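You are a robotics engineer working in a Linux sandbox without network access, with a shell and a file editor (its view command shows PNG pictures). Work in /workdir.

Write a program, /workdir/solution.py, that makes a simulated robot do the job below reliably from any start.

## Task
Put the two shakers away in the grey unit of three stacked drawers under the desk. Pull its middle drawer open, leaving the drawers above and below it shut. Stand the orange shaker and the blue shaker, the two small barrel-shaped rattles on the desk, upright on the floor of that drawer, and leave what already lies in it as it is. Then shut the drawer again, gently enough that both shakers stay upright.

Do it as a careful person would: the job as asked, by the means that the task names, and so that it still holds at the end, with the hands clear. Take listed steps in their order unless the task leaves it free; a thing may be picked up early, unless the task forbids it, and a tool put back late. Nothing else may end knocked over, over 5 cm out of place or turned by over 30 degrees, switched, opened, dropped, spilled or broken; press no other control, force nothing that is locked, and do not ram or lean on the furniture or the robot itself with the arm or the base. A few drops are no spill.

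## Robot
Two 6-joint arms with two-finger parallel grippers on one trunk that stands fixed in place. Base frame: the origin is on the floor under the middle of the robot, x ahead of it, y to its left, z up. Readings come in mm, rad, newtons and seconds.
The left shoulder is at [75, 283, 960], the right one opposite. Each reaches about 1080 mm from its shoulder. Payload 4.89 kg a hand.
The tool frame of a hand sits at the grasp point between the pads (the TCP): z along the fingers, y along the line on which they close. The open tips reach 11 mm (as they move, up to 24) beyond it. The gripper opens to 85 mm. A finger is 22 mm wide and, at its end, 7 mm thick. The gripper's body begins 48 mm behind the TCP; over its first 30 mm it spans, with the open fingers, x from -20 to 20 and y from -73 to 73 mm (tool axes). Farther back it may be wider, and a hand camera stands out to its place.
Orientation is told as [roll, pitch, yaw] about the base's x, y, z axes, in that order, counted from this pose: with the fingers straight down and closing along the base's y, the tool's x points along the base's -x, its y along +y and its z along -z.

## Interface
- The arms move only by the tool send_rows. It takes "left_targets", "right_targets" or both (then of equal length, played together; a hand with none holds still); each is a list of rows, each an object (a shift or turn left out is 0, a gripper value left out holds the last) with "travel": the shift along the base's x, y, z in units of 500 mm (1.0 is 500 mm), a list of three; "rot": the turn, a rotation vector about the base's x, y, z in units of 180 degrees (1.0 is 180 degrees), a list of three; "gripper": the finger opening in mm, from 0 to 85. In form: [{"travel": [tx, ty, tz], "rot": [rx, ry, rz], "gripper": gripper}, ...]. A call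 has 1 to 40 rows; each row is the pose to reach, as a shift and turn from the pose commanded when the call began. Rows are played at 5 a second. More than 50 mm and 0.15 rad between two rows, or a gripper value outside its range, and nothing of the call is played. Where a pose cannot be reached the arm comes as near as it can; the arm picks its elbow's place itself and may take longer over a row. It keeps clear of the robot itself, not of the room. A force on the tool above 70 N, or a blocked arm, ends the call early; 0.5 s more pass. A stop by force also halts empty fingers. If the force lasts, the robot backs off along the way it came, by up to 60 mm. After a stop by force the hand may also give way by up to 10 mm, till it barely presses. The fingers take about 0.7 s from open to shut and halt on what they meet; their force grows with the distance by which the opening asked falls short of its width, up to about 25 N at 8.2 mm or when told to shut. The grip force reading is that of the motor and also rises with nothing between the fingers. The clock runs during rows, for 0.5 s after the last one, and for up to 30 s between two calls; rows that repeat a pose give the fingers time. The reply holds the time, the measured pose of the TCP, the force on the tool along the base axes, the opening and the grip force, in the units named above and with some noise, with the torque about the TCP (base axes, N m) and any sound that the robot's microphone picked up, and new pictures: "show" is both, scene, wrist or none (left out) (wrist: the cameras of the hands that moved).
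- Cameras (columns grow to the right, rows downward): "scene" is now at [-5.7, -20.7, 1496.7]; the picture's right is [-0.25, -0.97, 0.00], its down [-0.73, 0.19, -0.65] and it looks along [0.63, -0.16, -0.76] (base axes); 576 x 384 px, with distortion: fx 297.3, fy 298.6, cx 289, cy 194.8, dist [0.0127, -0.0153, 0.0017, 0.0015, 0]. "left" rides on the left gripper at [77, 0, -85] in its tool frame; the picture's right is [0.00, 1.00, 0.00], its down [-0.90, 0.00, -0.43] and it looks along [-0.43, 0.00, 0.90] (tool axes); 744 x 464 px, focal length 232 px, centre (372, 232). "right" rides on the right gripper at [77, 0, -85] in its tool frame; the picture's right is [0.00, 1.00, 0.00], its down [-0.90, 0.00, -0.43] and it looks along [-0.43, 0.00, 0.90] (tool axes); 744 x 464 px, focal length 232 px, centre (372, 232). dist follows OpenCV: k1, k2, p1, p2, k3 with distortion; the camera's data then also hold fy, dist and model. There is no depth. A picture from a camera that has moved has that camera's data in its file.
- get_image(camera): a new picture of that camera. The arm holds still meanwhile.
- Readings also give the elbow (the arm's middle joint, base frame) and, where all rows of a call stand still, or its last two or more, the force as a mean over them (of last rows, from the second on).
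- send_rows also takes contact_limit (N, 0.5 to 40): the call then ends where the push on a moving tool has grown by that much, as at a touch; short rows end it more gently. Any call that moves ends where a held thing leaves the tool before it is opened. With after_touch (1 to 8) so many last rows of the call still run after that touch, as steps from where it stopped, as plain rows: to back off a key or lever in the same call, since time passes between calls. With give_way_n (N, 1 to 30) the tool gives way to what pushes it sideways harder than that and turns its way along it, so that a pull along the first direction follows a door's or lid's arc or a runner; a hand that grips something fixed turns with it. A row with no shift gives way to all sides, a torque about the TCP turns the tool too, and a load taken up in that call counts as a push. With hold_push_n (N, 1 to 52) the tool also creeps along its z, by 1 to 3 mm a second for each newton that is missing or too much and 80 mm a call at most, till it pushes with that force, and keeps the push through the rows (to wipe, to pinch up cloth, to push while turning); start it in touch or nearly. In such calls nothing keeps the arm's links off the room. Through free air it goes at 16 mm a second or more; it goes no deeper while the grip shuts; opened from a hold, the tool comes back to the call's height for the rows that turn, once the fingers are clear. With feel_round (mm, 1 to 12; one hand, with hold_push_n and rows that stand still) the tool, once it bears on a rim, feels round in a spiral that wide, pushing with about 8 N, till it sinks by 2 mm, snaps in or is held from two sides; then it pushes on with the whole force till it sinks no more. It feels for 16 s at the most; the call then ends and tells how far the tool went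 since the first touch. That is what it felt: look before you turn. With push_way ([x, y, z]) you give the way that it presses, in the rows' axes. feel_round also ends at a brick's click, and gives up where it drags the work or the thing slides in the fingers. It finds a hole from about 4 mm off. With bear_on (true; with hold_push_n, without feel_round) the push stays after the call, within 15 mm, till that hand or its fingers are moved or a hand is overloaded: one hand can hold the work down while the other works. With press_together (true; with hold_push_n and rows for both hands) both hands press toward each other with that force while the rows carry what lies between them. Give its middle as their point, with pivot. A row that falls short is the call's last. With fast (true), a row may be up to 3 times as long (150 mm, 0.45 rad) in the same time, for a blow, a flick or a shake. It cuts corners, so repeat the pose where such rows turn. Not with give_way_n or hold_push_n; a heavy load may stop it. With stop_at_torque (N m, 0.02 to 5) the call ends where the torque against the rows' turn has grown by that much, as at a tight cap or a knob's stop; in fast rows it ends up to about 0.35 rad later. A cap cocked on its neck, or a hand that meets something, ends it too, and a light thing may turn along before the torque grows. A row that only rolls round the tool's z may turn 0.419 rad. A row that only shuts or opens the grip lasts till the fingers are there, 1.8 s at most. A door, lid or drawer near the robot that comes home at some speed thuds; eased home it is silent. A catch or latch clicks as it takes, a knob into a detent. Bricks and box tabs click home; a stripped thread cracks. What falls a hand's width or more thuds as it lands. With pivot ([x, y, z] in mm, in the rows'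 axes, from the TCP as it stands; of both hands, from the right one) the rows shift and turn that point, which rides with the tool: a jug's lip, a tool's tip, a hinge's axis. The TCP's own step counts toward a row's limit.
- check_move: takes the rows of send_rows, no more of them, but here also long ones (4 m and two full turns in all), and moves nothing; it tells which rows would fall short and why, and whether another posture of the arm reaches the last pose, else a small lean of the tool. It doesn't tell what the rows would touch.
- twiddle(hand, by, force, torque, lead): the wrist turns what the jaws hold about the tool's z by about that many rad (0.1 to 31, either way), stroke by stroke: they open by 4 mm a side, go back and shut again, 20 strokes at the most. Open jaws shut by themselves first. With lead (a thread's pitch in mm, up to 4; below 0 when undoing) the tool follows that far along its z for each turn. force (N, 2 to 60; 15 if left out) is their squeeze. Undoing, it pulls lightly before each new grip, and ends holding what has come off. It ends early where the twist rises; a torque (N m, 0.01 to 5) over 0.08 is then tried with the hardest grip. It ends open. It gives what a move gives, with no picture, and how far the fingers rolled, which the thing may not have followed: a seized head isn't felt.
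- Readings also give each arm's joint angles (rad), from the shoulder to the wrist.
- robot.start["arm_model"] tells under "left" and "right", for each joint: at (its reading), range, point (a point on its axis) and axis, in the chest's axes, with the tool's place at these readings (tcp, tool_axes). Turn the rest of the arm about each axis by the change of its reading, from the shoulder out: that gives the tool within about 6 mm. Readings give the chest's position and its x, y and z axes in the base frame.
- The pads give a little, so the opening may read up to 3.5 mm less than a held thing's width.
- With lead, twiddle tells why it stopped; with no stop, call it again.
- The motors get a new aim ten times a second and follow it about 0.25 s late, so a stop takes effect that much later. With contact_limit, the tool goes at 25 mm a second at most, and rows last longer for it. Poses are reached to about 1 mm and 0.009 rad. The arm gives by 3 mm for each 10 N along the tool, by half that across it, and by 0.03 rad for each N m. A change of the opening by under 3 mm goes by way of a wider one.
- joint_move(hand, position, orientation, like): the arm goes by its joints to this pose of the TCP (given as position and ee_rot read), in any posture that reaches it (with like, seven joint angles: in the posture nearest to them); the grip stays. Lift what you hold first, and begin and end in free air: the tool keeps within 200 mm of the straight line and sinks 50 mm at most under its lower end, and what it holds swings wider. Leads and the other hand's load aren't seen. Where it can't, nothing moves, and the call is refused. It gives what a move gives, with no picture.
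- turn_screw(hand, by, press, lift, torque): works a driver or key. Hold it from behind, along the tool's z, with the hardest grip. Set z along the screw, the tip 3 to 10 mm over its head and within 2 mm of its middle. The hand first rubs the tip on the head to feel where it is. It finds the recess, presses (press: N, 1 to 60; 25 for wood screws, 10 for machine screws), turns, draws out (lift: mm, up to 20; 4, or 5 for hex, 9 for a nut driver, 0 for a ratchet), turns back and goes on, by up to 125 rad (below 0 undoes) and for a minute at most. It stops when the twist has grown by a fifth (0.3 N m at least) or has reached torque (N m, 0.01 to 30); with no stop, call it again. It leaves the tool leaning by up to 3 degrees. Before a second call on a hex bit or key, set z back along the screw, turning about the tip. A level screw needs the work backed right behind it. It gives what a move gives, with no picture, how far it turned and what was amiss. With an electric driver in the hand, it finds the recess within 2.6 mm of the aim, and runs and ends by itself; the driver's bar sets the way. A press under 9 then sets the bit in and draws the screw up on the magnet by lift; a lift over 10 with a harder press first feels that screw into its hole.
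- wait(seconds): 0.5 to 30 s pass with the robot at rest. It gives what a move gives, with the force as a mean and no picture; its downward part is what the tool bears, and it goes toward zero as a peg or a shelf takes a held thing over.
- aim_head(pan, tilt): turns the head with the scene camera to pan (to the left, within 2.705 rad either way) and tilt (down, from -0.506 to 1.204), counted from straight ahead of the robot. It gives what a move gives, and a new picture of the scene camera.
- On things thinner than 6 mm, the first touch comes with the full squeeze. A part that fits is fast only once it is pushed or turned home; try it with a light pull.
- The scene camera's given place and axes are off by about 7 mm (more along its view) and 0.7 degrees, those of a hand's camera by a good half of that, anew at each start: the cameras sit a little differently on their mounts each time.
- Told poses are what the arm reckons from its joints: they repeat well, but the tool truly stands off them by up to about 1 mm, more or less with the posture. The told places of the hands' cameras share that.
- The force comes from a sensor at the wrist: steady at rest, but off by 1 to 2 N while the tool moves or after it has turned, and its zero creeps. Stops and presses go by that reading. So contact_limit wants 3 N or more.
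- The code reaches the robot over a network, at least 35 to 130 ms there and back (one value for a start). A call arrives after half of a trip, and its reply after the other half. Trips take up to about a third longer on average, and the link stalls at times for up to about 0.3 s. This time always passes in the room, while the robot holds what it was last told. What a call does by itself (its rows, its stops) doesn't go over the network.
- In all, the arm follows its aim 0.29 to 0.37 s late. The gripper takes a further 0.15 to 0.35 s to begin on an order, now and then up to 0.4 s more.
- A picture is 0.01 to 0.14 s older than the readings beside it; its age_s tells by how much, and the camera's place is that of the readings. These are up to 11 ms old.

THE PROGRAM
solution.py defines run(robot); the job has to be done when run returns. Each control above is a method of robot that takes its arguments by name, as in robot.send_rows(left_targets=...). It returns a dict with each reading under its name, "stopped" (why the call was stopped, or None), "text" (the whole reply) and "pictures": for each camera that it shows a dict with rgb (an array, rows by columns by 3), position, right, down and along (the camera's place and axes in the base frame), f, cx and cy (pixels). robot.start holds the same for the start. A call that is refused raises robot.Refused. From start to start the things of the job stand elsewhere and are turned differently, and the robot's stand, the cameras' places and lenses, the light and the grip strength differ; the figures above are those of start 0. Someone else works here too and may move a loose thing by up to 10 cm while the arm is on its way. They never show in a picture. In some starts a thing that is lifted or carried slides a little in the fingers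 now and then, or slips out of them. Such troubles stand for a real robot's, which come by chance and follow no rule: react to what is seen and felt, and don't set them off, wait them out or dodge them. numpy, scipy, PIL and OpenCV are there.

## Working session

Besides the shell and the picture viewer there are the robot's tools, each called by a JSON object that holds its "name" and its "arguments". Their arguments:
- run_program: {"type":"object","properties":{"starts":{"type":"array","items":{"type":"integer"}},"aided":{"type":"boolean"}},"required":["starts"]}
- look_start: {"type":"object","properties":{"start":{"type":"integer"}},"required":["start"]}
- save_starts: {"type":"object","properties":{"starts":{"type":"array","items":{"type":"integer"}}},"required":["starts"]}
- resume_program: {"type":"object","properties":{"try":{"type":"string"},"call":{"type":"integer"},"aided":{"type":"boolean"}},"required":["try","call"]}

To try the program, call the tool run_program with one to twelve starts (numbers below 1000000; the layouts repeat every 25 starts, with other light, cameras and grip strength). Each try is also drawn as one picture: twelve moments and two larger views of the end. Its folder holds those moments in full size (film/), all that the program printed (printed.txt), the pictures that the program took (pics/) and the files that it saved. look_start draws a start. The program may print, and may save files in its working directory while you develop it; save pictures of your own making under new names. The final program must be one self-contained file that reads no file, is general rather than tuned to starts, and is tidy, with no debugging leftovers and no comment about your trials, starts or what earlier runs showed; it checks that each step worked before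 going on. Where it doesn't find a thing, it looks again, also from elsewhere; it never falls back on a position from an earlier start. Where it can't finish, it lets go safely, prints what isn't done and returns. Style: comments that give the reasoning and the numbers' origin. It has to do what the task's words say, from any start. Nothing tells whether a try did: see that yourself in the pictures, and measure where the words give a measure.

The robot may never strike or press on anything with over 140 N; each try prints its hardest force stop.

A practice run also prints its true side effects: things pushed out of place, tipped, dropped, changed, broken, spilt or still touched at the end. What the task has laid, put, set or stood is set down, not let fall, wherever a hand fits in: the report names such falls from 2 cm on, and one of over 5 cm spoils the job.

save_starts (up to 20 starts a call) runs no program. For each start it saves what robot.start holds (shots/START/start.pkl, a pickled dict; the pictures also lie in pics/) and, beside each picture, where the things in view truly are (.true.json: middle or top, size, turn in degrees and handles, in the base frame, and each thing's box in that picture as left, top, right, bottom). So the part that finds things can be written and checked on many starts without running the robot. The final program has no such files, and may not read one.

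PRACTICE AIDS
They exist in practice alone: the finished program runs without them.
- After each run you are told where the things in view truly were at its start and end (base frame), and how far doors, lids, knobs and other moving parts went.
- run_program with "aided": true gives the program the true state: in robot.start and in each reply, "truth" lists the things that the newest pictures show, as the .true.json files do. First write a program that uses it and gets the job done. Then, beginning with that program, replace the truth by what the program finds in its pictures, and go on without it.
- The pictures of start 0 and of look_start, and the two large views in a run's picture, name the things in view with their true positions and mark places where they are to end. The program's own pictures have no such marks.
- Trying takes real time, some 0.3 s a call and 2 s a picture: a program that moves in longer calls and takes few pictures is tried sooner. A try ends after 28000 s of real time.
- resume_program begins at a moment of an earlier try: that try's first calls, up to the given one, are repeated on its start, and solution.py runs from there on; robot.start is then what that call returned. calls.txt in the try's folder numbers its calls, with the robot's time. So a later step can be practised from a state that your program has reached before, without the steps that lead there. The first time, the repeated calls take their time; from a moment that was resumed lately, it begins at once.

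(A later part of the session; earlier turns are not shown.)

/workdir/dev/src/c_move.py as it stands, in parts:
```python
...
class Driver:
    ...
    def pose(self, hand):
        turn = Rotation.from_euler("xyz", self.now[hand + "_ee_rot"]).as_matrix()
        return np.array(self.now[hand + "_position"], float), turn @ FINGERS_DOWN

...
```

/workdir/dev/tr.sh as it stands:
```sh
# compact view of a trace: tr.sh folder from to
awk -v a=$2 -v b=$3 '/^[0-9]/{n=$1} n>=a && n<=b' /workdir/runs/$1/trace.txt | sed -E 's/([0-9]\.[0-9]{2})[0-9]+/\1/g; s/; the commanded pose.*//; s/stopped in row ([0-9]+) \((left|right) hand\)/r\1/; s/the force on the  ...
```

{"name": "run_program", "arguments": {"starts": [1,32,33,34,35,36,37,38,39,40,41,42], "aided": true}}

```text
start 1: the program ran to its end; ended at 171 s after 65 calls; force stops 0; side effects: none; picture: runs/008_start1/film.png
truly, at the start (base frame, mm): middle drawer unit drawer middle [847.0, 268.0, 349.0], slid to 0.0 (shut 0.0, open 405.0); shaker middle [691.0, 350.0, 795.0], turned -80.0 degrees; shaker middle [805.0, 177.0, 795.0], turned 157.0 degrees; marker middle [784.0, 429.0, 757.0], turned -41.0 degrees; drive middle [762.0, 536.0, 808.0], turned -45.0 degrees; pen middle [639.0, 575.0, 754.0], turned -48.0 degrees; charger switch middle [863.0, 420.0, 780.0], turned to -12.0 degrees (shut -12.0, open 12.0); copy button middle [681.0, 627.0, 805.0], slid to -0.0 (shut 0.0, open 2.0); drive middle [792.0, 566.0, 808.0], turned -45.0 degrees
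truly, at the end (base frame, mm): middle drawer unit drawer middle [847.0, 268.0, 349.0], slid to 0.0 (shut 0.0, open 405.0); shaker middle [815.0, 183.0, 357.0], turned 101.0 degrees; shaker middle [873.0, 357.0, 357.0], turned 157.0 degrees; dock switch middle [625.0, 682.0, 806.0], turned to -12.0 degrees (shut -12.0, open 12.0); pen middle [639.0, 575.0, 754.0], turned -48.0 degrees; copy button middle [681.0, 627.0, 805.0], slid to -0.0 (shut 0.0, open 2.0); microphone switch middle [442.0, 846.0, 866.0], turned to -12.0 degrees (shut -12.0, open 12.0); drive middle [762.0, 536.0, 808.0], turned -45.0 degrees; drive dock middle [673.0, 674.0, 777.0], turned -45.0 degrees
truly, parts that move: middle drawer unit drawer slides from 0 (shut) to 405 (open) mm: 0 at the start, 0 to 385.9 on the way, 0 at the end; charger switch turns from -12 (shut) to 12 (open) degrees: -12 at the start, -12 to -12 on the way, -12 at the end; copy button slides from 0 (shut) to 2 (open) mm: -0 at the start, -0 to -0 on the way, -0 at the end; top drawer unit drawer slides from 0 (shut) to 405 (open) mm: 0 at the start, 0 to 0 on the way, 0 at the end; bottom drawer unit drawer slides from 0 (shut) to 405 (open) mm: 0 at the start, 0 to 0 on the way, 0 at the end; dock switch turns from -12 (shut) to 12 (open) degrees: -12 at the start, -12 to -12 on the way, -12 at the end; microphone switch turns from -12 (shut) to 12 (open) degrees: -12 at the start, -12 to -12 on the way, -12 at the end; first spring contact slides from 0 (shut) to 4 (open) mm: -0 at the start, -0 to -0 on the way, -0 at the end
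Done.

start 32: the program ran to its end; ended at 211 s after 81 calls; force stops 0; side effects: shaker orange tipped; picture: runs/008_start32/film.png
truly, at the start (base frame, mm): middle drawer unit drawer middle [888.0, 40.0, 349.0], slid to 0.0 (shut 0.0, open 405.0); shaker middle [835.0, 279.0, 795.0], turned -64.0 degrees; shaker middle [924.0, -237.0, 795.0], turned -159.0 degrees; guitar pick middle [969.0, -219.0, 751.0], turned -90.0 degrees; guitar pick middle [1013.0, -265.0, 751.0], turned -40.0 degrees; marker middle [958.0, 198.0, 757.0], turned -86.0 degrees; tin lid middle [1000.0, -140.0, 778.0], turned -90.0 degrees; pen middle [959.0, 404.0, 754.0], turned -93.0 degrees; drive middle [1018.0, 290.0, 808.0], turned -90.0 degrees; pick tin middle [1000.0, -140.0, 765.0], turned -90.0 degrees; guitar pick middle [1059.0, -222.0, 751.0], turned 10.0 degrees; copy button middle [1025.0, 412.0, 805.0], slid to -0.0 (shut 0.0, open 2.0); charger switch middle [1007.0, 136.0, 780.0], turned to -12.0 degrees (shut -12.0, open 12.0); drive middle [1060.0, 290.0, 808.0], turned -90.0 degrees
truly, at the end (base frame, mm): middle drawer unit drawer middle [888.0, 40.0, 349.0], slid to -0.0 (shut 0.0, open 405.0)
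truly, parts that move: middle drawer unit drawer slides from 0 (shut) to 405 (open) mm: 0 at the start, 0 to 331.1 on the way, -0 at the end; copy button slides from 0 (shut) to 2 (open) mm: -0 at the start, -0 to -0 on the way, -0 at the end; charger switch turns from -12 (shut) to 12 (open) degrees: -12 at the start, -12 to -12 on the way, -12 at the end; top drawer unit drawer slides from 0 (shut) to 405 (open) mm: 0 at the start, 0 to 0 on the way, 0 at the end; bottom drawer unit drawer slides from 0 (shut) to 405 (open) mm: 0 at the start, 0 to 0 on the way, 0 at the end; dock switch turns from -12 (shut) to 12 (open) degrees: -12 at the start, -12 to -12 on the way, -12 at the end; first spring contact slides from 0 (shut) to 4 (open) mm: -0 at the start, -0 to -0 on the way, -0 at the end; second spring contact slides from 0 (shut) to 4 (open) mm: -0 at the start, -0 to -0 on the way, -0 at the end
Not done: orange

start 33: the program ran to its end; ended at 216 s after 84 calls; force stops 0; side effects: none; picture: runs/008_start33/film.png
truly, at the start (base frame, mm): middle drawer unit drawer middle [918.0, 197.0, 349.0], slid to 0.0 (shut 0.0, open 405.0); shaker middle [928.0, 97.0, 795.0], turned -72.0 degrees; shaker middle [912.0, -60.0, 795.0], turned -167.0 degrees; drive middle [833.0, 466.0, 808.0], turned -45.0 degrees; pen middle [710.0, 504.0, 754.0], turned -48.0 degrees; copy button middle [751.0, 557.0, 805.0], slid to -0.0 (shut 0.0, open 2.0); marker middle [855.0, 358.0, 757.0], turned -41.0 degrees; drive middle [862.0, 495.0, 808.0], turned -45.0 degrees; dock switch middle [696.0, 611.0, 806.0], turned to -12.0 degrees (shut -12.0, open 12.0); charger switch middle [934.0, 349.0, 780.0], turned to -12.0 degrees (shut -12.0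, open 12.0); drive rack middle [862.0, 495.0, 765.0], turned -45.0 degrees; drive middle [892.0, 525.0, 808.0], turned -45.0 degrees; drive dock middle [744.0, 603.0, 777.0], turned -45.0 degrees; first spring contact middle [958.0, 364.0, 776.0], slid to -0.0 (shut 0.0, open 4.0); battery charger middle [977.0, 356.0, 765.0], turned -45.0 degrees
truly, at the end (base frame, mm): middle drawer unit drawer middle [918.0, 197.0, 349.0], slid to -0.0 (shut 0.0, open 405.0); shaker middle [1016.0, 217.0, 357.0], turned -167.0 degrees; microphone switch middle [513.0, 775.0, 866.0], turned to -12.0 degrees (shut -12.0, open 12.0); dock switch middle [696.0, 611.0, 806.0], turned to -12.0 degrees (shut -12.0, open 12.0); microphone middle [519.0, 803.0, 862.0], turned -45.0 degrees; copy button middle [751.0, 557.0, 805.0], slid to -0.0 (shut 0.0, open 2.0); pen middle [710.0, 504.0, 754.0], turned -48.0 degrees
truly, parts that move: middle drawer unit drawer slides from 0 (shut) to 405 (open) mm: 0 at the start, 0 to 385.8 on the way, -0 at the end; copy button slides from 0 (shut) to 2 (open) mm: -0 at the start, -0 to -0 on the way, -0 at the end; dock switch turns from -12 (shut) to 12 (open) degrees: -12 at the start, -12 to -12 on the way, -12 at the end; charger switch turns from -12 (shut) to 12 (open) degrees: -12 at the start, -12 to -12 on the way, -12 at the end; first spring contact slides from 0 (shut) to 4 (open) mm: -0 at the start, -0 to -0 on the way, -0 at the end; top drawer unit drawer slides from 0 (shut) to 405 (open) mm: 0 at the start, 0 to 0 on the way, 0 at the end; bottom drawer unit drawer slides from 0 (shut) to 405 (open) mm: 0 at the start, 0 to 0 on the way, 0 at the end; microphone switch turns from -12 (shut) to 12 (open) degrees: -12 at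 the start, -12 to -12 on the way, -12 at the end
Done.

start 34: the program ran to its end; ended at 221 s after 93 calls; force stops 0; side effects: none; picture: runs/008_start34/film.png
truly, at the start (base frame, mm): middle drawer unit drawer middle [918.0, 268.0, 349.0], slid to 0.0 (shut 0.0, open 405.0); shaker middle [619.0, 405.0, 795.0], turned -135.0 degrees; shaker middle [1021.0, 72.0, 795.0], turned 83.0 degrees; drive middle [833.0, 536.0, 808.0], turned -45.0 degrees; pen middle [710.0, 575.0, 754.0], turned -48.0 degrees; marker middle [855.0, 429.0, 757.0], turned -41.0 degrees; copy button middle [752.0, 627.0, 805.0], slid to -0.0 (shut 0.0, open 2.0); drive middle [863.0, 566.0, 808.0], turned -45.0 degrees; drive rack middle [863.0, 566.0, 765.0], turned -45.0 degrees; dock switch middle [696.0, 682.0, 806.0], turned to -12.0 degrees (shut -12.0, open 12.0); charger switch middle [934.0, 420.0, 780.0], turned to -12.0 degrees (shut -12.0, open 12.0); drive middle [892.0, 595.0, 808.0], turned -45.0 degrees; drive dock middle [744.0, 674.0, 777.0], turned -45.0 degrees; battery charger middle [978.0, 426.0, 765.0], turned -45.0 degrees; battery middle [1009.0, 348.0, 757.0], turned -37.0 degrees; battery middle [1026.0, 318.0, 757.0], turned -59.0 degrees
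truly, at the end (base frame, mm): middle drawer unit drawer middle [918.0, 268.0, 349.0], slid to -0.0 (shut 0.0, open 405.0); microphone switch middle [513.0, 846.0, 866.0], turned to -12.0 degrees (shut -12.0, open 12.0); pen middle [710.0, 575.0, 754.0], turned -48.0 degrees
truly, parts that move: middle drawer unit drawer slides from 0 (shut) to 405 (open) mm: 0 at the start, 0 to 359.6 on the way, -0 at the end; copy button slides from 0 (shut) to 2 (open) mm: -0 at the start, -0 to -0 on the way, -0 at the end; dock switch turns from -12 (shut) to 12 (open) degrees: -12 at the start, -12 to -12 on the way, -12 at the end; charger switch turns from -12 (shut) to 12 (open) degrees: -12 at the start, -12 to -12 on the way, -12 at the end; top drawer unit drawer slides from 0 (shut) to 405 (open) mm: 0 at the start, 0 to 0 on the way, 0 at the end; bottom drawer unit drawer slides from 0 (shut) to 405 (open) mm: 0 at the start, 0 to 0 on the way, 0 at the end; microphone switch turns from -12 (shut) to 12 (open) degrees: -12 at the start, -12 to -12 on the way, -12 at the end; second spring contact slides from 0 (shut) to 4 (open) mm: -0 at the start, -0 to -0 on the way, -0 at the end
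Done.

start 35: the program ran to its end; ended at 177 s after 70 calls; force stops 0; side effects: none; picture: runs/008_start35/film.png
truly, at the start (base frame, mm): middle drawer unit drawer middle [918.0, 197.0, 349.0], slid to 0.0 (shut 0.0, open 405.0); shaker middle [885.0, 227.0, 795.0], turned -76.0 degrees; shaker middle [946.0, -42.0, 795.0], turned -149.0 degrees; pen middle [710.0, 504.0, 754.0], turned -48.0 degrees; drive middle [833.0, 465.0, 808.0], turned -45.0 degrees; copy button middle [752.0, 557.0, 805.0], slid to -0.0 (shut 0.0, open 2.0); dock switch middle [696.0, 611.0, 806.0], turned to -12.0 degrees (shut -12.0, open 12.0); marker middle [855.0, 358.0, 757.0], turned -41.0 degrees; drive middle [863.0, 495.0, 808.0], turned -45.0 degrees; drive dock middle [744.0, 603.0, 777.0], turned -45.0 degrees
truly, at the end (base frame, mm): middle drawer unit drawer middle [918.0, 197.0, 349.0], slid to 0.0 (shut 0.0, open 405.0); shaker middle [899.0, 99.0, 357.0], turned 107.0 degrees; shaker middle [945.0, 287.0, 357.0], turned -149.0 degrees; microphone switch middle [513.0, 775.0, 866.0], turned to -12.0 degrees (shut -12.0, open 12.0); dock switch middle [696.0, 611.0, 806.0], turned to -12.0 degrees (shut -12.0, open 12.0); microphone middle [520.0, 803.0, 862.0], turned -45.0 degrees; copy button middle [752.0, 557.0, 805.0], slid to -0.0 (shut 0.0, open 2.0); pen middle [710.0, 504.0, 754.0], turned -48.0 degrees
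truly, parts that move: middle drawer unit drawer slides from 0 (shut) to 405 (open) mm: 0 at the start, 0 to 382.3 on the way, 0 at the end; copy button slides from 0 (shut) to 2 (open) mm: -0 at the start, -0 to -0 on the way, -0 at the end; dock switch turns from -12 (shut) to 12 (open) degrees: -12 at the start, -12 to -12 on the way, -12 at the end; top drawer unit drawer slides from 0 (shut) to 405 (open) mm: 0 at the start, 0 to 0 on the way, 0 at the end; microphone switch turns from -12 (shut) to 12 (open) degrees: -12 at the start, -12 to -12 on the way, -12 at the end; bottom drawer unit drawer slides from 0 (shut) to 405 (open) mm: 0 at the start, 0 to 0 on the way, 0 at the end; charger switch turns from -12 (shut) to 12 (open) degrees: -12 at the start, -12 to -12 on the way, -12 at the end; second spring contact slides from 0 (shut) to 4 (open) mm: -0 at the start, -0 to -0 on the way, -0 at the end
Done.

start 36: the program ran to its end; ended at 169 s after 67 calls; force stops 0; side effects: none; picture: runs/008_start36/film.png
truly, at the start (base frame, mm): middle drawer unit drawer middle [953.0, 232.0, 349.0], slid to 0.0 (shut 0.0, open 405.0); shaker middle [804.0, 316.0, 795.0], turned -107.0 degrees; shaker middle [828.0, 95.0, 795.0], turned -144.0 degrees
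truly, at the end (base frame, mm): middle drawer unit drawer middle [953.0, 232.0, 349.0], slid to -0.0 (shut 0.0, open 405.0); microphone switch middle [549.0, 810.0, 866.0], turned to -12.0 degrees (shut -12.0, open 12.0)
truly, parts that move: middle drawer unit drawer slides from 0 (shut) to 405 (open) mm: 0 at the start, 0 to 361.1 on the way, -0 at the end; top drawer unit drawer slides from 0 (shut) to 405 (open) mm: 0 at the start, 0 to 0 on the way, 0 at the end; bottom drawer unit drawer slides from 0 (shut) to 405 (open) mm: 0 at the start, 0 to 0 on the way, 0 at the end; charger switch turns from -12 (shut) to 12 (open) degrees: -12 at the start, -12 to -12 on the way, -12 at the end; copy button slides from 0 (shut) to 2 (open) mm: -0 at the start, -0 to -0 on the way, -0 at the end; first spring contact slides from 0 (shut) to 4 (open) mm: -0 at the start, -0 to -0 on the way, -0 at the end; second spring contact slides from 0 (shut) to 4 (open) mm: -0 at the start, -0 to -0 on the way, -0 at the end; microphone switch turns from -12 (shut) to 12 (open) degrees: -12 at the start, -12 to -12 on the way, -12 at the end
Done.

start 37: the program ran to its end; ended at 154 s after 62 calls; force stops 0; side effects: none; picture: runs/008_start37/film.png
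truly, at the start (base frame, mm): middle drawer unit drawer middle [847.0, 268.0, 349.0], slid to 0.0 (shut 0.0, open 405.0); shaker middle [547.0, 307.0, 795.0], turned 39.0 degrees; shaker middle [762.0, 158.0, 795.0], turned 15.0 degrees; pen middle [640.0, 575.0, 754.0], turned -48.0 degrees; drive middle [762.0, 536.0, 808.0], turned -45.0 degrees; copy button middle [681.0, 627.0, 805.0], slid to -0.0 (shut 0.0, open 2.0); dock switch middle [625.0, 682.0, 806.0], turned to -12.0 degrees (shut -12.0, open 12.0); marker middle [784.0, 429.0, 757.0], turned -41.0 degrees; drive middle [792.0, 566.0, 808.0], turned -45.0 degrees; drive dock middle [674.0, 674.0, 777.0], turned -45.0 degrees; drive rack middle [792.0, 566.0, 765.0], turned -45.0 degrees; drive middle [822.0, 595.0, 808.0], turned -45.0 degrees; charger switch middle [864.0, 420.0, 780.0], turned to -12.0 degrees (shut -12.0, open 12.0); first spring contact middle [887.0, 435.0, 776.0], slid to -0.0 (shut 0.0, open 4.0)
truly, at the end (base frame, mm): middle drawer unit drawer middle [847.0, 268.0, 349.0], slid to -0.0 (shut 0.0, open 405.0); shaker middle [909.0, 278.0, 357.0], turned 39.0 degrees; shaker middle [862.0, 369.0, 357.0], turned 45.0 degrees; dock switch middle [625.0, 682.0, 806.0], turned to -12.0 degrees (shut -12.0, open 12.0); pen middle [640.0, 575.0, 754.0], turned -48.0 degrees; copy button middle [681.0, 627.0, 805.0], slid to -0.0 (shut 0.0, open 2.0); microphone switch middle [443.0, 846.0, 866.0], turned to -12.0 degrees (shut -12.0, open 12.0); drive middle [762.0, 536.0, 808.0], turned -45.0 degrees; drive dock middle [674.0, 674.0, 777.0], turned -45.0 degrees
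truly, parts that move: middle drawer unit drawer slides from 0 (shut) to 405 (open) mm: 0 at the start, 0 to 384.1 on the way, -0 at the end; copy button slides from 0 (shut) to 2 (open) mm: -0 at the start, -0 to -0 on the way, -0 at the end; dock switch turns from -12 (shut) to 12 (open) degrees: -12 at the start, -12 to -12 on the way, -12 at the end; charger switch turns from -12 (shut) to 12 (open) degrees: -12 at the start, -12 to -12 on the way, -12 at the end; first spring contact slides from 0 (shut) to 4 (open) mm: -0 at the start, -0 to -0 on the way, -0 at the end; top drawer unit drawer slides from 0 (shut) to 405 (open) mm: 0 at the start, 0 to 0 on the way, 0 at the end; bottom drawer unit drawer slides from 0 (shut) to 405 (open) mm: 0 at the start, 0 to 0 on the way, 0 at the end; microphone switch turns from -12 (shut) to 12 (open) degrees: -12 at the start, -12 to -12 on the way, -12 at the end
Done.

start 38: the program ran to its end; ended at 216 s after 91 calls; force stops 0; side effects: shaker blue tipped; picture: runs/008_start38/film.png
truly, at the start (base frame, mm): middle drawer unit drawer middle [883.0, 232.0, 349.0], slid to 0.0 (shut 0.0, open 405.0); shaker middle [699.0, 330.0, 795.0], turned -26.0 degrees; shaker middle [946.0, -124.0, 795.0], turned 127.0 degrees; pen middle [675.0, 539.0, 754.0], turned -48.0 degrees; drive middle [798.0, 501.0, 808.0], turned -45.0 degrees; marker middle [820.0, 393.0, 757.0], turned -41.0 degrees; copy button middle [716.0, 592.0, 805.0], slid to -0.0 (shut 0.0, open 2.0); drive middle [827.0, 530.0, 808.0], turned -45.0 degrees; dock switch middle [661.0, 647.0, 806.0], turned to -12.0 degrees (shut -12.0, open 12.0); charger switch middle [899.0, 384.0, 780.0], turned to -12.0 degrees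 (shut -12.0, open 12.0); drive rack middle [827.0, 530.0, 765.0], turned -45.0 degrees
truly, at the end (base frame, mm): middle drawer unit drawer middle [883.0, 232.0, 349.0], slid to 0.0 (shut 0.0, open 405.0); shaker middle [859.0, 140.0, 357.0], turned 159.0 degrees; shaker middle [1009.0, 339.0, 333.0], turned 149.0 degrees; coiled cable middle [818.0, 258.0, 319.0], turned -34.0 degrees; top drawer unit drawer middle [885.0, 235.0, 504.0], slid to 0.0 (shut 0.0, open 405.0); plug charger middle [959.0, 152.0, 324.0], turned -50.0 degrees; dock switch middle [661.0, 647.0, 806.0], turned to -12.0 degrees (shut -12.0, open 12.0); bottom drawer unit drawer middle [880.0, 230.0, 126.0], slid to 0.0 (shut 0.0, open 405.0); copy button middle [716.0, 592.0, 805.0], slid to -0.0 (shut 0.0, open 2.0); pen middle [675.0, 539.0, 754.0], turned -48.0 degrees; microphone middle [484.0, 838.0, 862.0], turned -45.0 degrees; drive dock middle [709.0, 638.0, 777.0], turned -45.0 degrees
truly, parts that move: middle drawer unit drawer slides from 0 (shut) to 405 (open) mm: 0 at the start, 0 to 381.5 on the way, 0 at the end; copy button slides from 0 (shut) to 2 (open) mm: -0 at the start, -0 to -0 on the way, -0 at the end; dock switch turns from -12 (shut) to 12 (open) degrees: -12 at the start, -12 to -12 on the way, -12 at the end; charger switch turns from -12 (shut) to 12 (open) degrees: -12 at the start, -12 to -12 on the way, -12 at the end; top drawer unit drawer slides from 0 (shut) to 405 (open) mm: 0 at the start, 0 to 0 on the way, 0 at the end; bottom drawer unit drawer slides from 0 (shut) to 405 (open) mm: 0 at the start, 0 to 0 on the way, 0 at the end; first spring contact slides from 0 (shut) to 4 (open) mm: -0 at the start, -0 to -0 on the way, -0 at the end
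Traceback (most recent call last):
  File "solution.py", line 1277, in run
    try: _run(spy)
         ~~~~^^^^^
  File "solution.py", line 1244, in run
    job.shut_drawer()
    ~~~~~~~~~~~~~~~^^
  File "solution.py", line 1123, in shut_drawer
    raise Failed("the middle drawer does not shut")
<run_path>.Failed: the middle drawer does not shut

start 39: the program ran to its end; ended at 205 s after 76 calls; force stops 0; side effects: none; picture: runs/008_start39/film.png
truly, at the start (base frame, mm): middle drawer unit drawer middle [888.0, 40.0, 349.0], slid to 0.0 (shut 0.0, open 405.0); shaker middle [824.0, 206.0, 795.0], turned 33.0 degrees; shaker middle [721.0, -249.0, 795.0], turned 166.0 degrees; guitar pick middle [969.0, -219.0, 751.0], turned -90.0 degrees; tin lid middle [1000.0, -140.0, 778.0], turned -90.0 degrees; pick tin middle [1000.0, -140.0, 765.0], turned -90.0 degrees; guitar pick middle [1013.0, -265.0, 751.0], turned -40.0 degrees; marker middle [958.0, 198.0, 757.0], turned -86.0 degrees; guitar pick middle [1059.0, -222.0, 751.0], turned 10.0 degrees
truly, at the end (base frame, mm): middle drawer unit drawer middle [888.0, 40.0, 349.0], slid to 0.0 (shut 0.0, open 405.0); top drawer unit drawer middle [892.0, 40.0, 504.0], slid to 0.0 (shut 0.0, open 405.0); bottom drawer unit drawer middle [885.0, 40.0, 126.0], slid to 0.0 (shut 0.0, open 405.0)
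truly, parts that move: middle drawer unit drawer slides from 0 (shut) to 405 (open) mm: 0 at the start, 0 to 324.2 on the way, 0 at the end; top drawer unit drawer slides from 0 (shut) to 405 (open) mm: 0 at the start, 0 to 0 on the way, 0 at the end; bottom drawer unit drawer slides from 0 (shut) to 405 (open) mm: 0 at the start, 0 to 0 on the way, 0 at the end; charger switch turns from -12 (shut) to 12 (open) degrees: -12 at the start, -12 to -12 on the way, -12 at the end; copy button slides from 0 (shut) to 2 (open) mm: -0 at the start, -0 to -0 on the way, -0 at the end; first spring contact slides from 0 (shut) to 4 (open) mm: -0 at the start, -0 to -0 on the way, -0 at the end; second spring contact slides from 0 (shut) to 4 (open) mm: -0 at the start, -0 to -0 on the way, -0 at the end
Traceback (most recent call last):
  File "solution.py", line 1277, in run
    try: _run(spy)
         ~~~~^^^^^
  File "solution.py", line 1244, in run
    job.shut_drawer()
    ~~~~~~~~~~~~~~~^^
  File "solution.py", line 1123, in shut_drawer
    raise Failed("the middle drawer does not shut")
<run_path>.Failed: the middle drawer does not shut

start 40: the program ran to its end; ended at 188 s after 76 calls; force stops 0; side effects: none; picture: runs/008_start40/film.png
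truly, at the start (base frame, mm): middle drawer unit drawer middle [883.0, 232.0, 349.0], slid to 0.0 (shut 0.0, open 405.0); shaker middle [782.0, 48.0, 795.0], turned -169.0 degrees; shaker middle [868.0, 130.0, 795.0], turned 168.0 degrees; marker middle [820.0, 393.0, 757.0], turned -41.0 degrees; drive middle [798.0, 501.0, 808.0], turned -45.0 degrees; pen middle [675.0, 539.0, 754.0], turned -48.0 degrees; charger switch middle [899.0, 384.0, 780.0], turned to -12.0 degrees (shut -12.0, open 12.0); drive middle [827.0, 530.0, 808.0], turned -45.0 degrees; copy button middle [716.0, 592.0, 805.0], slid to -0.0 (shut 0.0, open 2.0); drive rack middle [827.0, 530.0, 765.0], turned -45.0 degrees; drive middle [857.0, 560.0, 808.0], turned -45.0 degrees; dock switch middle [661.0, 647.0, 806.0], turned to -12.0 degrees (shut -12.0, open 12.0); battery charger middle [942.0, 391.0, 765.0], turned -45.0 degrees
truly, at the end (base frame, mm): middle drawer unit drawer middle [883.0, 232.0, 349.0], slid to 0.0 (shut 0.0, open 405.0); shaker middle [945.0, 243.0, 357.0], turned -169.0 degrees; shaker middle [887.0, 138.0, 357.0], turned 18.0 degrees; top drawer unit drawer middle [885.0, 235.0, 504.0], slid to 0.0 (shut 0.0, open 405.0); coiled cable middle [818.0, 258.0, 319.0], turned -34.0 degrees; plug charger middle [959.0, 152.0, 324.0], turned -50.0 degrees; microphone switch middle [478.0, 810.0, 866.0], turned to -12.0 degrees (shut -12.0, open 12.0); bottom drawer unit drawer middle [880.0, 230.0, 126.0], slid to 0.0 (shut 0.0, open 405.0); pen middle [675.0, 539.0, 754.0], turned -48.0 degrees; microphone middle [484.0, 838.0, 862.0], turned -45.0 degrees; drive dock middle [709.0, 638.0, 777.0], turned -45.0 degrees
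truly, parts that move: middle drawer unit drawer slides from 0 (shut) to 405 (open) mm: 0 at the start, 0 to 381.3 on the way, 0 at the end; charger switch turns from -12 (shut) to 12 (open) degrees: -12 at the start, -12 to -12 on the way, -12 at the end; copy button slides from 0 (shut) to 2 (open) mm: -0 at the start, -0 to -0 on the way, -0 at the end; dock switch turns from -12 (shut) to 12 (open) degrees: -12 at the start, -12 to -12 on the way, -12 at the end; top drawer unit drawer slides from 0 (shut) to 405 (open) mm: 0 at the start, 0 to 0 on the way, 0 at the end; bottom drawer unit drawer slides from 0 (shut) to 405 (open) mm: 0 at the start, 0 to 0 on the way, 0 at the end; first spring contact slides from 0 (shut) to 4 (open) mm: -0 at the start, -0 to -0 on the way, -0 at the end; second spring contact slides from 0 (shut) to 4 (open) mm: -0 at the start, -0 to -0 on the way, -0 at the end
Traceback (most recent call last):
  File "solution.py", line 1277, in run
    try: _run(spy)
         ~~~~^^^^^
  File "solution.py", line 1244, in run
    job.shut_drawer()
    ~~~~~~~~~~~~~~~^^
  File "solution.py", line 1123, in shut_drawer
    raise Failed("the middle drawer does not shut")
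<run_path>.Failed: the middle drawer does not shut

start 41: the program ran to its end; ended at 176 s after 68 calls; force stops 0; side effects: none; picture: runs/008_start41/film.png
truly, at the start (base frame, mm): middle drawer unit drawer middle [918.0, 197.0, 349.0], slid to 0.0 (shut 0.0, open 405.0); shaker middle [858.0, -23.0, 795.0], turned -125.0 degrees; shaker middle [981.0, 0.0, 795.0], turned 101.0 degrees; marker middle [855.0, 358.0, 757.0], turned -41.0 degrees; drive middle [833.0, 466.0, 808.0], turned -45.0 degrees; charger switch middle [934.0, 349.0, 780.0], turned to -12.0 degrees (shut -12.0, open 12.0); pen middle [710.0, 504.0, 754.0], turned -48.0 degrees; drive middle [862.0, 495.0, 808.0], turned -45.0 degrees; copy button middle [751.0, 557.0, 805.0], slid to -0.0 (shut 0.0, open 2.0); battery charger middle [977.0, 356.0, 765.0], turned -45.0 degrees; drive rack middle [862.0, 495.0, 765.0], turned -45.0 degrees; battery middle [1009.0, 278.0, 757.0], turned -37.0 degrees; drive middle [892.0, 525.0, 808.0], turned -45.0 degrees; battery middle [1025.0, 248.0, 757.0], turned -59.0 degrees; dock switch middle [696.0, 611.0, 806.0], turned to -12.0 degrees (shut -12.0, open 12.0); drive dock middle [744.0, 603.0, 777.0], turned -45.0 degrees
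truly, at the end (base frame, mm): middle drawer unit drawer middle [918.0, 197.0, 349.0], slid to -0.0 (shut 0.0, open 405.0); shaker middle [945.0, 285.0, 357.0], turned -125.0 degrees; shaker middle [913.0, 89.0, 357.0], turned -34.0 degrees; microphone switch middle [513.0, 775.0, 866.0], turned to -12.0 degrees (shut -12.0, open 12.0); dock switch middle [696.0, 611.0, 806.0], turned to -12.0 degrees (shut -12.0, open 12.0); microphone middle [519.0, 803.0, 862.0], turned -45.0 degrees; copy button middle [751.0, 557.0, 805.0], slid to -0.0 (shut 0.0, open 2.0); pen middle [710.0, 504.0, 754.0], turned -48.0 degrees
truly, parts that move: middle drawer unit drawer slides from 0 (shut) to 405 (open) mm: 0 at the start, 0 to 384.3 on the way, -0 at the end; charger switch turns from -12 (shut) to 12 (open) degrees: -12 at the start, -12 to -12 on the way, -12 at the end; copy button slides from 0 (shut) to 2 (open) mm: -0 at the start, -0 to -0 on the way, -0 at the end; dock switch turns from -12 (shut) to 12 (open) degrees: -12 at the start, -12 to -12 on the way, -12 at the end; top drawer unit drawer slides from 0 (shut) to 405 (open) mm: 0 at the start, 0 to 0 on the way, 0 at the end; bottom drawer unit drawer slides from 0 (shut) to 405 (open) mm: 0 at the start, 0 to 0 on the way, 0 at the end; microphone switch turns from -12 (shut) to 12 (open) degrees: -12 at the start, -12 to -12 on the way, -12 at the end; second spring contact slides from 0 (shut) to 4 (open) mm: -0 at the start, -0 to -0 on the way, -0 at the end
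Done.

start 42: the program ran to its end; ended at 201 s after 80 calls; force stops 0; side effects: none; picture: runs/008_start42/film.png
truly, at the start (base frame, mm): middle drawer unit drawer middle [883.0, 232.0, 349.0], slid to 0.0 (shut 0.0, open 405.0); shaker middle [789.0, 281.0, 795.0], turned 30.0 degrees; shaker middle [774.0, 59.0, 795.0], turned -90.0 degrees; pen middle [675.0, 539.0, 754.0], turned -48.0 degrees; drive middle [798.0, 501.0, 808.0], turned -45.0 degrees; copy button middle [716.0, 592.0, 805.0], slid to -0.0 (shut 0.0, open 2.0); marker middle [820.0, 393.0, 757.0], turned -41.0 degrees; dock switch middle [661.0, 647.0, 806.0], turned to -12.0 degrees (shut -12.0, open 12.0); drive dock middle [709.0, 638.0, 777.0], turned -45.0 degrees; charger switch middle [899.0, 384.0, 780.0], turned to -12.0 degrees (shut -12.0, open 12.0); drive rack middle [827.0, 530.0, 765.0], turned -45.0 degrees
truly, at the end (base frame, mm): middle drawer unit drawer middle [883.0, 232.0, 349.0], slid to 0.0 (shut 0.0, open 405.0); shaker middle [943.0, 289.0, 357.0], turned 59.0 degrees; shaker middle [867.0, 135.0, 357.0], turned -90.0 degrees; coiled cable middle [818.0, 258.0, 319.0], turned -34.0 degrees; top drawer unit drawer middle [885.0, 235.0, 504.0], slid to 0.0 (shut 0.0, open 405.0); plug charger middle [959.0, 152.0, 324.0], turned -50.0 degrees; bottom drawer unit drawer middle [880.0, 230.0, 126.0], slid to 0.0 (shut 0.0, open 405.0); pen middle [675.0, 539.0, 754.0], turned -48.0 degrees; microphone middle [484.0, 838.0, 862.0], turned -45.0 degrees; drive dock middle [709.0, 638.0, 777.0], turned -45.0 degrees
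truly, parts that move: middle drawer unit drawer slides from 0 (shut) to 405 (open) mm: 0 at the start, 0 to 381.4 on the way, 0 at the end; copy button slides from 0 (shut) to 2 (open) mm: -0 at the start, -0 to -0 on the way, -0 at the end; dock switch turns from -12 (shut) to 12 (open) degrees: -12 at the start, -12 to -12 on the way, -12 at the end; charger switch turns from -12 (shut) to 12 (open) degrees: -12 at the start, -12 to -12 on the way, -12 at the end; top drawer unit drawer slides from 0 (shut) to 405 (open) mm: 0 at the start, 0 to 0 on the way, 0 at the end; bottom drawer unit drawer slides from 0 (shut) to 405 (open) mm: 0 at the start, 0 to 0 on the way, 0 at the end
Traceback (most recent call last):
  File "solution.py", line 1277, in run
    try: _run(spy)
         ~~~~^^^^^
  File "solution.py", line 1244, in run
    job.shut_drawer()
    ~~~~~~~~~~~~~~~^^
  File "solution.py", line 1123, in shut_drawer
    raise Failed("the middle drawer does not shut")
<run_path>.Failed: the middle drawer does not shut
```

```bash
cd /workdir; for s in 1 32 33 34 35 36 37 38 39 40 41 42; do echo "== $s: $(grep -E '# (slide|LOST|down|shut|bar 0|pulled|floor)' runs/008_start$s/trace.txt | sed -E 's/([0-9]\.[0-9]{2})[0-9]+/\1/g; s/ +# //; s/stopped in row.*measured one//' | tr '\n' ';' | cut -c1-600)"; done
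```

```text
== 1: bar 0.84 3.85;pulled [-385.44   -5.76    0.47] [ 4.6  0.7 -3.6];floor 0.05 -1.0;slide 0.83 -0.10;down -0.30 True;floor 0.11 1.0;slide 0.63 1.60;down 0.5 True;floor 0.04 0.0;bar 0.89 1.96;shut 0.0;bar 0.86 2.34;
== 32: bar 0.88 -6.83;pulled [-330.44    6.19    0.5 ] [ 3.8  1.4 -5.9];floor 0.09 -1.0;slide 0.77 21.29;down 19.89 True;floor 0.09 -1.0;slide 0.61 -2.29;LOST  [-180.22  -53.    482.2 ];floor 0.08 0.0;slide 0.39 6.5;down 29.60 True;down 29.60 True;floor 0.06 1.0;bar 0.87 0.80;shut 0.0;bar 0.89 1.10;
== 33: bar 0.84 6.86;pulled [-386.15    1.72    0.  ] [-1.5  3.7 -0.3];floor 0.04 0.0;slide 0.66 4.20;LOST  [-108.08  -36.14  427.8 ];floor 0.07 -4.0;slide 0.38 0.10;down 20.89 True;floor 0.06 0.0;slide 0.55 -0.70;down -0.39 True;floor 0.07 1.0;bar 0.89 1.34;shut 0.08;bar 0.85 1.41;
== 34: bar 0.84 8.77;pulled [-360.4    -8.97   -0.6 ] [ 5.2 -0.1  0.3];floor 0.08 -1.0;slide 0.89 24.10;down 20.5 True;floor 0.07 -1.0;slide 0.87 1.60;down -0.19 True;floor 0.08 0.0;floor 0.08 1.0;slide 0.59 0.20;down 0.30 True;floor 0.08 -1.0;bar 0.89 1.24;shut 0.95;bar 0.84 0.81;
== 35: bar 0.87 3.88;pulled [-384.03   11.98   -2.3 ] [2.4 2.8 7.3];floor 0.03 4.0;floor 0.05 -3.0;slide 0.86 1.89;down 5.0 True;down 4.89 True;floor 0.11 4.0;slide 0.66 0.60;down -0.5 True;floor 0.03 4.0;floor 0.04 -4.0;bar 0.89 0.53;shut 1.81;bar 0.88 0.75;
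== 36: bar 0.86 7.84;pulled [-362.18   -2.54   -1.  ] [ 5.4 -0.1 -2. ];floor 0.07 -3.0;slide 0.84 2.20;down 6.39 True;down 6.19 True;floor 0.07 1.0;slide 0.60 -0.20;down -0.10 True;floor 0.12 -1.0;bar 0.84 0.56;shut 0.78;bar 0.77 0.30;
== 37: bar 0.83 2.67;pulled [-384.75   -8.47   -0.23] [ 4.9 -0.1 -2.5];floor 0.04 0.0;slide 0.76 -1.70;down 0.10 True;floor 0.04 0.0;slide 0.59 -0.29;down -0.30 True;floor 0.08 -3.0;bar 0.92 1.06;shut 0.81;bar 0.84 1.17;
== 38: bar 0.69 6.24;pulled [-384.76   -3.47   -1.6 ] [ 6.1 -1.8  0.2];floor 0.07 6.0;slide 0.82 0.39;down 0.80 True;floor 0.09 -5.0;slide 0.78 22.89;down 20.39 True;floor 0.06 4.0;slide 0.71 2.39;LOST  [-123.25  -36.15  438.2 ];floor 0.07 -8.0;bar 0.91 -0.03;shut 3.36;bar 0.77 -0.63;shut 3.85;bar 0.77 -0.04;shut 3.85;
== 39: bar 0.81 10.57;pulled [-329.56    5.33   -3.7 ] [ 2. -6.  2.];floor 0.08 0.0;slide 0.72 -2.0;down -0.19 True;floor 0.08 -1.0;slide 0.62 0.39;down -0.09 True;floor 0.04 -1.0;bar 0.87 -1.70;shut 5.70;bar 0.87 -2.03;shut 5.90;bar 0.89 -1.77;shut 5.80;
== 40: bar 0.80 6.88;pulled [-383.36   -7.74   -2.1 ] [ 5.8 -1.6  0.7];floor 0.06 -1.0;slide 0.74 1.39;down -0.39 True;floor 0.06 0.0;slide 0.67 1.10;down -0.5 True;floor 0.10 -1.0;bar 0.89 0.18;shut 2.45;bar 0.86 0.82;shut 2.73;bar 0.85 0.70;shut 2.73;
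== 41: bar 0.84 6.49;pulled [-385.37   -8.24   -1.5 ] [4.7 0.3 2.2];floor 0.09 -2.0;slide 0.74 1.20;down 0.30 True;floor 0.03 1.0;floor 0.05 -2.0;slide 0.81 0.10;down 0.30 True;floor 0.05 5.0;bar 0.83 0.97;shut 1.00;bar 0.86 1.34;
== 42: bar 0.84 9.11;pulled [-384.94   -0.98   -3.2 ] [4.7 0.7 2.3];floor 0.04 2.0;slide 0.62 1.60;down 0.39 True;floor 0.08 -7.0;slide 0.50 -3.0;down 0.0 True;floor 0.08 3.0;bar 0.89 -0.01;shut 3.66;bar 0.84 0.46;shut 4.01;bar 0.83 0.94;shut 3.87;
```

```bash
cd /workdir; cat > dev/tr.sh <<'E'
# compact view of a trace: tr.sh folder from to
awk -v a=$2 -v b=$3 '/^[0-9]/{n=$1} n>=a && n<=b' /workdir/runs/$1/trace.txt | sed -E 's/([0-9]\.[0-9]{2})[0-9]+/\1/g; s/; the commanded pose.*//; s/stopped in row ([0-9]+) \((left|right) hand\)/r\1/; s/the force on the tool changed by as much as was asked/touch/; s/send_rows //; s/ \{\}//g; s/\.0([],)])/\1/g; s/np.float64//g; s/get_image .*: /pic /; s/contact_limit/cl/' | cut -c1-170
E
sh dev/tr.sh 008_start32 17 40
```

```text
17 left 29 t 56.4 [837.8, 282.1, 904.9] F [-3.8, -1.2, 2.3] w 84.8 g 0.2 
18 pic 'left'}
      truth [([835, 279, 795], 0), ([924, -237, 795], 0)]
   # fit orange (0.73, [160, 237, 795]) (0.26, [219, 224, 771])
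   # fit blue (0, [279, -165, 795]) (0.02, [227, -161, 771])
   # near 100.0 [-3.56 -5.8   0.  ] False
19 left 6 {'cl': 6} t 59.6 [833.6, 276.4, 855.5] F [-0.1, 0.8, -0.4] w 84.8 g 0.0 
20 pic 'left'}
      truth [([835, 279, 795], 0), ([924, -237, 795], 0)]
   # fit orange (0.85, [159, 239, 795]) (0.36, [185, 243, 771])
   # near 50.0 [-4.1  -3.95  0.  ] None
21 left 6 {'cl': 6} t 62.7 [833.1, 278.7, 804.7] F [0.1, -0.4, -0.1] w 84.8 g 0.1 
22 pic 'left'}
      truth [([835, 279, 795], 0), ([924, -237, 795], 0)]
   # fit orange (0.86, [161, 238, 795]) (0.35, [222, 250, 771])
   # near 0 [-2.71 -4.8   0.  ] None
23 left 3 t 64.3 [834.8, 277.3, 804.9] F [0.1, 0.3, 0.7] w 84.8 g 0.1 
24 left 1 t 66.7 [834.8, 277.2, 805.1] F [-0.7, 0.3, 0.7] w 41.1 g 19.2 
25 left 13 t 70.0 [723.4, 27.1, 825] F [3.3, 0.6, -1.5] w 41.1 g 19.9 
26 pic 'left'}
      truth [([724, 27, 795], 0), ([924, -237, 795], 0)]
   # slide 0.77 21.29
27 left 8 {'cl': 4} t 71.4 [723.4, 27.1, 824.9] F [0.1, -0.1, 0.7] w 41.1 g 19.8 STOP r3: touch
   # down 19.89 True
28 left 1 t 72.9 [723.4, 27.1, 825] F [0, -0.2, -0.1] w 66.5 g 0.1 
29 left 7 t 75.1 [723.1, 27.2, 885] F [-0.3, -0.2, 0] w 66.5 g 0.1 
   # eye ((-120.44), 0, 660) left
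30 left 21 t 80.6 [487.2, 22.2, 568.4] F [2.2, -0.1, -0.2] w 85.2 g 0.1 
31 pic 'left'}
      truth [([724, 27, 795], 0), ([924, -237, 795], 0)]
   # floor 0.09 -1.0
   # fit orange (0.14, [27, -92, 357]) (0.31, [45, -85, 333])
   # fit blue (0.03, [40, -128, 357]) (0.03, [56, -121, 333])
   # eye (-40, 0, 1130) left
32 left 15 t 84.7 [625.4, 38.9, 1015.5] F [1.9, 0.4, -0.9] w 85.2 g 0.1 
33 pic 'left'}
      truth [([724, 27, 795], 0), ([924, -237, 795], 0)]
   # fit orange (0.62, [55, -12, 795]) (0.26, [102, -29, 771])
   # fit blue (0.91, [257, -278, 795]) (0.53, [407, 290, 771])
   # transfer orange left 0.0 -1.26 -2.46 [-180.44  -52.    367.  ]
34 left 29 t 94.0 [728.2, 27.2, 904.8] F [-3.1, -0.8, 1.4] w 85.2 g 0.0 
35 pic 'left'}
      truth [([724, 27, 795], 0), ([924, -237, 795], 0)]
   # fit orange (0.68, [49, -12, 795]) (0.25, [102, -6, 771])
   # fit blue (0.55, [248, -273, 795]) (0.32, [263, -291, 771])
   # near 100.0 [-5.4  -0.99  0.  ] False
36 left 6 {'cl': 6} t 97.1 [723.2, 26, 855] F [-0.3, 0, 0.8] w 85.2 g 0.1 
37 pic 'left'}
      truth [([724, 27, 795], 0), ([924, -237, 795], 0)]
   # fit orange (0.89, [48, -12, 795]) (0.34, [73, -10, 771])
   # near 50.0 [-6.45 -0.94  0.  ] None
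38 left 6 {'cl': 6} t 100.3 [722.4, 26.9, 805.1] F [0.1, 0.9, 0.2] w 85.2 g 0.0 
39 pic 'left'}
      truth [([724, 27, 795], 0), ([924, -237, 795], 0)]
   # fit orange (0.89, [49, -13, 795]) (0.31, [74, -2, 771])
   # near 0 [-6.3  -1.04  0.  ] None
40 left 3 t 101.9 [721.4, 26.3, 804.9] F [0.2, 0.5, -0.2] w 85.2 g 0.1 
```

```bash
cd /workdir; sh dev/tr.sh 008_start32 41 68 | grep -v -E 'near|pic' | cut -c1-140; echo ======; sh dev/tr.sh 008_start33 25 50 | grep -v -E 'near|pic' | cut -c1-140;  echo ======; sh dev/tr.sh 008_start38 62 72 | grep -v -E 'near|pic'| cut -c1-140
```

```text
41 left 1 t 104.1 [721.4, 26.4, 805] F [0.2, 0.3, -0.4] w 42.0 g 20.1 
42 left 3 t 105.5 [719.7, 26.4, 824.5] F [0.6, 0.6, -0.9] w 42.0 g 20.3 
      truth [([722, 26, 815], 1), ([924, -237, 795], 0)]
   # slide 0.61 -2.29
44 left 31 t 112.2 [493.3, -13.9, 482.2] F [4.1, 1.7, -1.6] w 0.0 g 15.2 STOP r30: the held thing left the tool
   # LOST r30: the held thing left the tool
45 left 1 t 114.2 [493.4, -14.2, 482.3] F [5.3, 1.1, -2] w 84.8 g 0.1 
46 left 7 t 116.3 [493.6, -14.1, 542.8] F [5.4, 1, -2.5] w 84.8 g 0.1 
47 left 5 t 118.1 [493.1, -13.9, 632.1] F [4.7, 1.3, -1.9] w 85.2 g 0.0 
   # eye ((-120.44), 0, 660) left
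48 left 4 t 119.8 [487.8, 21.3, 568.4] F [5.2, 1.2, -1.6] w 84.8 g 0.1 
      truth [([558, -100, 332], 90), ([924, -237, 795], 0)]
   # floor 0.08 0.0
   # fit orange (0.19, [-83, -144, 357]) (0.79, [-112, -139, 333])
   # fit blue (0.03, [40, -127, 357]) (0.06, [-90, -117, 333])
   # eye (-40, 0, 1130) left
50 left 15 t 124.0 [625, 39.6, 1015.4] F [4.6, 1.1, -2.5] w 85.2 g 0.1 
      truth [([558, -100, 332], 90), ([924, -237, 795], 0)]
   # fit blue (0.91, [257, -278, 795]) (0.54, [408, 290, 771])
   # transfer blue right -12.00 -0.98 -2.57 [-196.44  -52.    367.  ]
52 left 31 t 132.6 [430.2, 469.1, 1079.9] F [-0.2, 0.3, 0.7] w 85.2 g 0.0 
53 right 18 t 137.1 [908.8, -239.3, 902.4] F [-0.6, 0.4, 0.1] w 85.2 g 0.1 
      truth [([558, -100, 332], 90), ([924, -237, 795], 0)]
   # fit blue (0.85, [248, -276, 795]) (0.29, [273, -273, 771])
55 right 6 {'cl': 6} t 140.3 [911.8, -237.4, 854.4] F [0.5, 0, 0.2] w 85.2 g 0.1 
      truth [([558, -100, 332], 90), ([924, -237, 795], 0)]
   # fit blue (0.84, [249, -276, 795]) (0.3, [273, -272, 771])
57 right 6 {'cl': 6} t 143.7 [921.9, -237.9, 805] F [-0.3, 0.5, 0] w 85.2 g 0.0 
      truth [([558, -100, 332], 90), ([924, -237, 795], 0)]
   # fit blue (0.75, [248, -276, 795]) (0.34, [332, -285, 771])
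59 right 3 t 145.4 [921.8, -238, 805.1] F [0.1, 0, -0.2] w 85.2 g 0.1 
60 right 1 t 147.7 [921.8, -238, 805.1] F [0.2, -0.1, -0.2] w 42.3 g 19.3 
61 right 12 t 150.8 [728.4, -50.3, 825.1] F [1, -2.1, -1.1] w 41.7 g 20.2 
      truth [([558, -100, 332], 90), ([734, -40, 795], 1)]
   # slide 0.39 6.5
63 right 22 t 156.1 [477.2, -12.9, 426.5] F [0.7, -4.1, -2.1] w 41.1 g 19.2 
64 right 16 {'cl': 4} t 158.7 [477.5, -12.6, 396.6] F [-0.3, -0.6, 0.5] w 41.1 g 19.2 STOP r10: touch
   # down 29.60 True
65 right 10 {'cl': 4} t 159.8 [477.5, -12.6, 396.6] F [0.5, 0.5, 0.5] w 41.1 g 18.9 STOP r3: touch
   # down 29.60 True
66 right 1 t 161.1 [477.5, -12.6, 396.6] F [0, 0.2, 0] w 66.5 g 0.0 
67 right 7 t 163.3 [476.7, -13.1, 456.6] F [0.5, 0, -0.7] w 66.5 g 0.0 
68 right 5 t 165.0 [477.1, -13.2, 546.8] F [0.4, 0.5, -0.7] w 66.5 g 0.1 
   # eye ((-120.44), 0, 660) right
======
25 right 1 t 70.8 [926.3, 94.8, 804.9] F [-0.5, 0, -0.8] w 41.1 g 24.6 
26 right 6 t 72.7 [856.6, 26.8, 825.1] F [-0.8, 0.2, -2.3] w 41.1 g 24.0 
      truth [([858, 29, 811], 1), ([912, -60, 795], 0)]
   # slide 0.66 4.20
28 right 21 t 78.6 [715.5, -56.4, 427.8] F [-0.2, 0.8, -0.6] w 0.0 g 18.9 STOP r21: the held thing left the tool
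   # LOST r21: the held thing left the tool
29 right 1 t 80.3 [715.3, -56.4, 427.7] F [-0.7, 1.2, -0.5] w 85.3 g 0.0 
30 right 7 t 82.4 [715.3, -56.6, 487.8] F [-0.8, 0.7, -0.3] w 85.3 g 0.0 
31 right 5 t 84.1 [715.4, -56.9, 577.7] F [-0.3, 0.5, -1.3] w 85.3 g 0.0 
   # eye ((-176.15), 0, 660) right
32 right 15 t 87.9 [597.3, -32.6, 564.6] F [-0.2, 1.2, -1.2] w 85.3 g 0.0 
      truth [([734, -67, 357], 0), ([912, -60, 795], 0)]
   # floor 0.07 -4.0
   # fit orange (0.43, [-103, -54, 357]) (0.36, [-57, -73, 333])
   # fit blue (0.09, [-31, -145, 357]) (0.11, [-15, -119, 333])
   # eye (-40, 0, 1130) left
34 right 25 t 94.0 [430, -469.4, 1080.2] F [-2.2, -1.5, -2.1] w 85.3 g 0.0 
35 left 18 t 98.6 [813.4, 86.3, 1077.7] F [-0.5, 0.3, 2.4] w 85.3 g 0.0 
      truth [([734, -67, 357], 0), ([912, -60, 795], 0)]
   # fit blue (0.9, [27, -173, 795]) (0.47, [398, 292, 771])
   # transfer orange right -12.00 -0.93 -2.87 [-92.15  60.   367.  ]
37 left 18 t 104.0 [430.1, 469.9, 1080] F [-0.1, -0.1, 1.6] w 85.3 g 0.1 
38 right 25 t 109.7 [718.8, -82.6, 465.2] F [-1, 0.8, -1.5] w 85.3 g 0.0 
      truth [([734, -67, 357], 0), ([912, -60, 795], 0)]
   # fit orange (0.47, [-103, -53, 357]) (0.37, [-42, -88, 333])
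40 right 6 {'cl': 6} t 112.7 [726.5, -75.6, 415.3] F [0.4, -0.4, 0.9] w 85.3 g 0.0 
      truth [([734, -67, 357], 0), ([912, -60, 795], 0)]
   # fit orange (0.58, [-104, -53, 357]) (0.36, [-8, -84, 333])
42 right 6 {'cl': 6} t 115.7 [733.8, -67.9, 367.8] F [-0.2, 0.2, -0.3] w 85.3 g 0.1 
      truth [([734, -67, 357], 0), ([912, -60, 795], 0)]
   # fit orange (0.54, [-105, -54, 357]) (0.35, [-33, -75, 333])
44 right 3 t 117.2 [732.3, -69.9, 366.5] F [-0.2, 0.5, -1.3] w 85.3 g 0.0 
45 right 1 t 119.5 [732.2, -69.9, 366.4] F [-0.1, 0.4, -0.9] w 42.5 g 24.7 
      truth [([734, -67, 357], 0), ([912, -60, 795], 0)]
   # slide 0.38 0.10
47 right 7 t 122.6 [662, 20, 387.8] F [-0.1, 0.1, 1.6] w 41.5 g 24.9 
48 right 8 {'cl': 4} t 123.8 [662.2, 20.2, 387.9] F [-0.1, 0.3, 0.4] w 41.5 g 24.6 STOP r3: touch
   # down 20.89 True
49 right 1 t 125.1 [662.2, 20.2, 387.8] F [-0.4, 0, 0.9] w 66.3 g 0.0 
50 right 7 t 127.2 [661.7, 19.8, 447.5] F [-0.2, 0, -0.3] w 66.3 g 0.0 
======
62 right 3 t 151.8 [734.7, 86.6, 804.5] F [0.5, -0.2, -0.3] w 85.2 g 0.2 
63 right 1 t 154.0 [734.9, 86.1, 804.8] F [0.2, -0.4, -0.3] w 41.2 g 19.5 
64 right 3 t 155.3 [736.2, 88.7, 824.7] F [-0.1, -0.3, -1.5] w 41.2 g 19.6 
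      truth [([589, -129, 357], 0), ([738, 90, 815], 1)]
   # slide 0.71 2.39
66 right 20 t 160.1 [670.5, -27.7, 438.2] F [-0.3, -0.3, -0.7] w 0.0 g 16.1 STOP r20: the held thing left the tool
   # LOST r20: the held thing left the tool
67 right 1 t 162.0 [670.1, -27.8, 437.5] F [0.4, -0.1, -0.1] w 84.8 g 0.1 
68 right 7 t 164.2 [669.7, -27.8, 497.5] F [0.4, -0.5, -0.6] w 84.8 g 0.1 
69 right 5 t 165.9 [670.2, -27.7, 587.6] F [0.1, -0.6, -0.7] w 84.8 g 0.0 
   # eye ((-174.76), 0, 660) right
70 right 16 t 169.9 [564.1, 7.3, 565] F [0.6, -2, -0.3] w 84.8 g 0.1 
      truth [([589, -129, 357], 0), ([739, 69, 333], 90)]
   # floor 0.07 -8.0
   # fit orange (0.45, [-252, -46, 357]) (0.37, [20, -55, 333])
   # fit blue (0.22, [-64, -8, 357]) (0.8, [-8, -9, 333])
72 right 33 t 179.3 [438.5, -214.1, 404.9] F [0.5, 1.8, -0.4] w 34.0 g 0.1 
```

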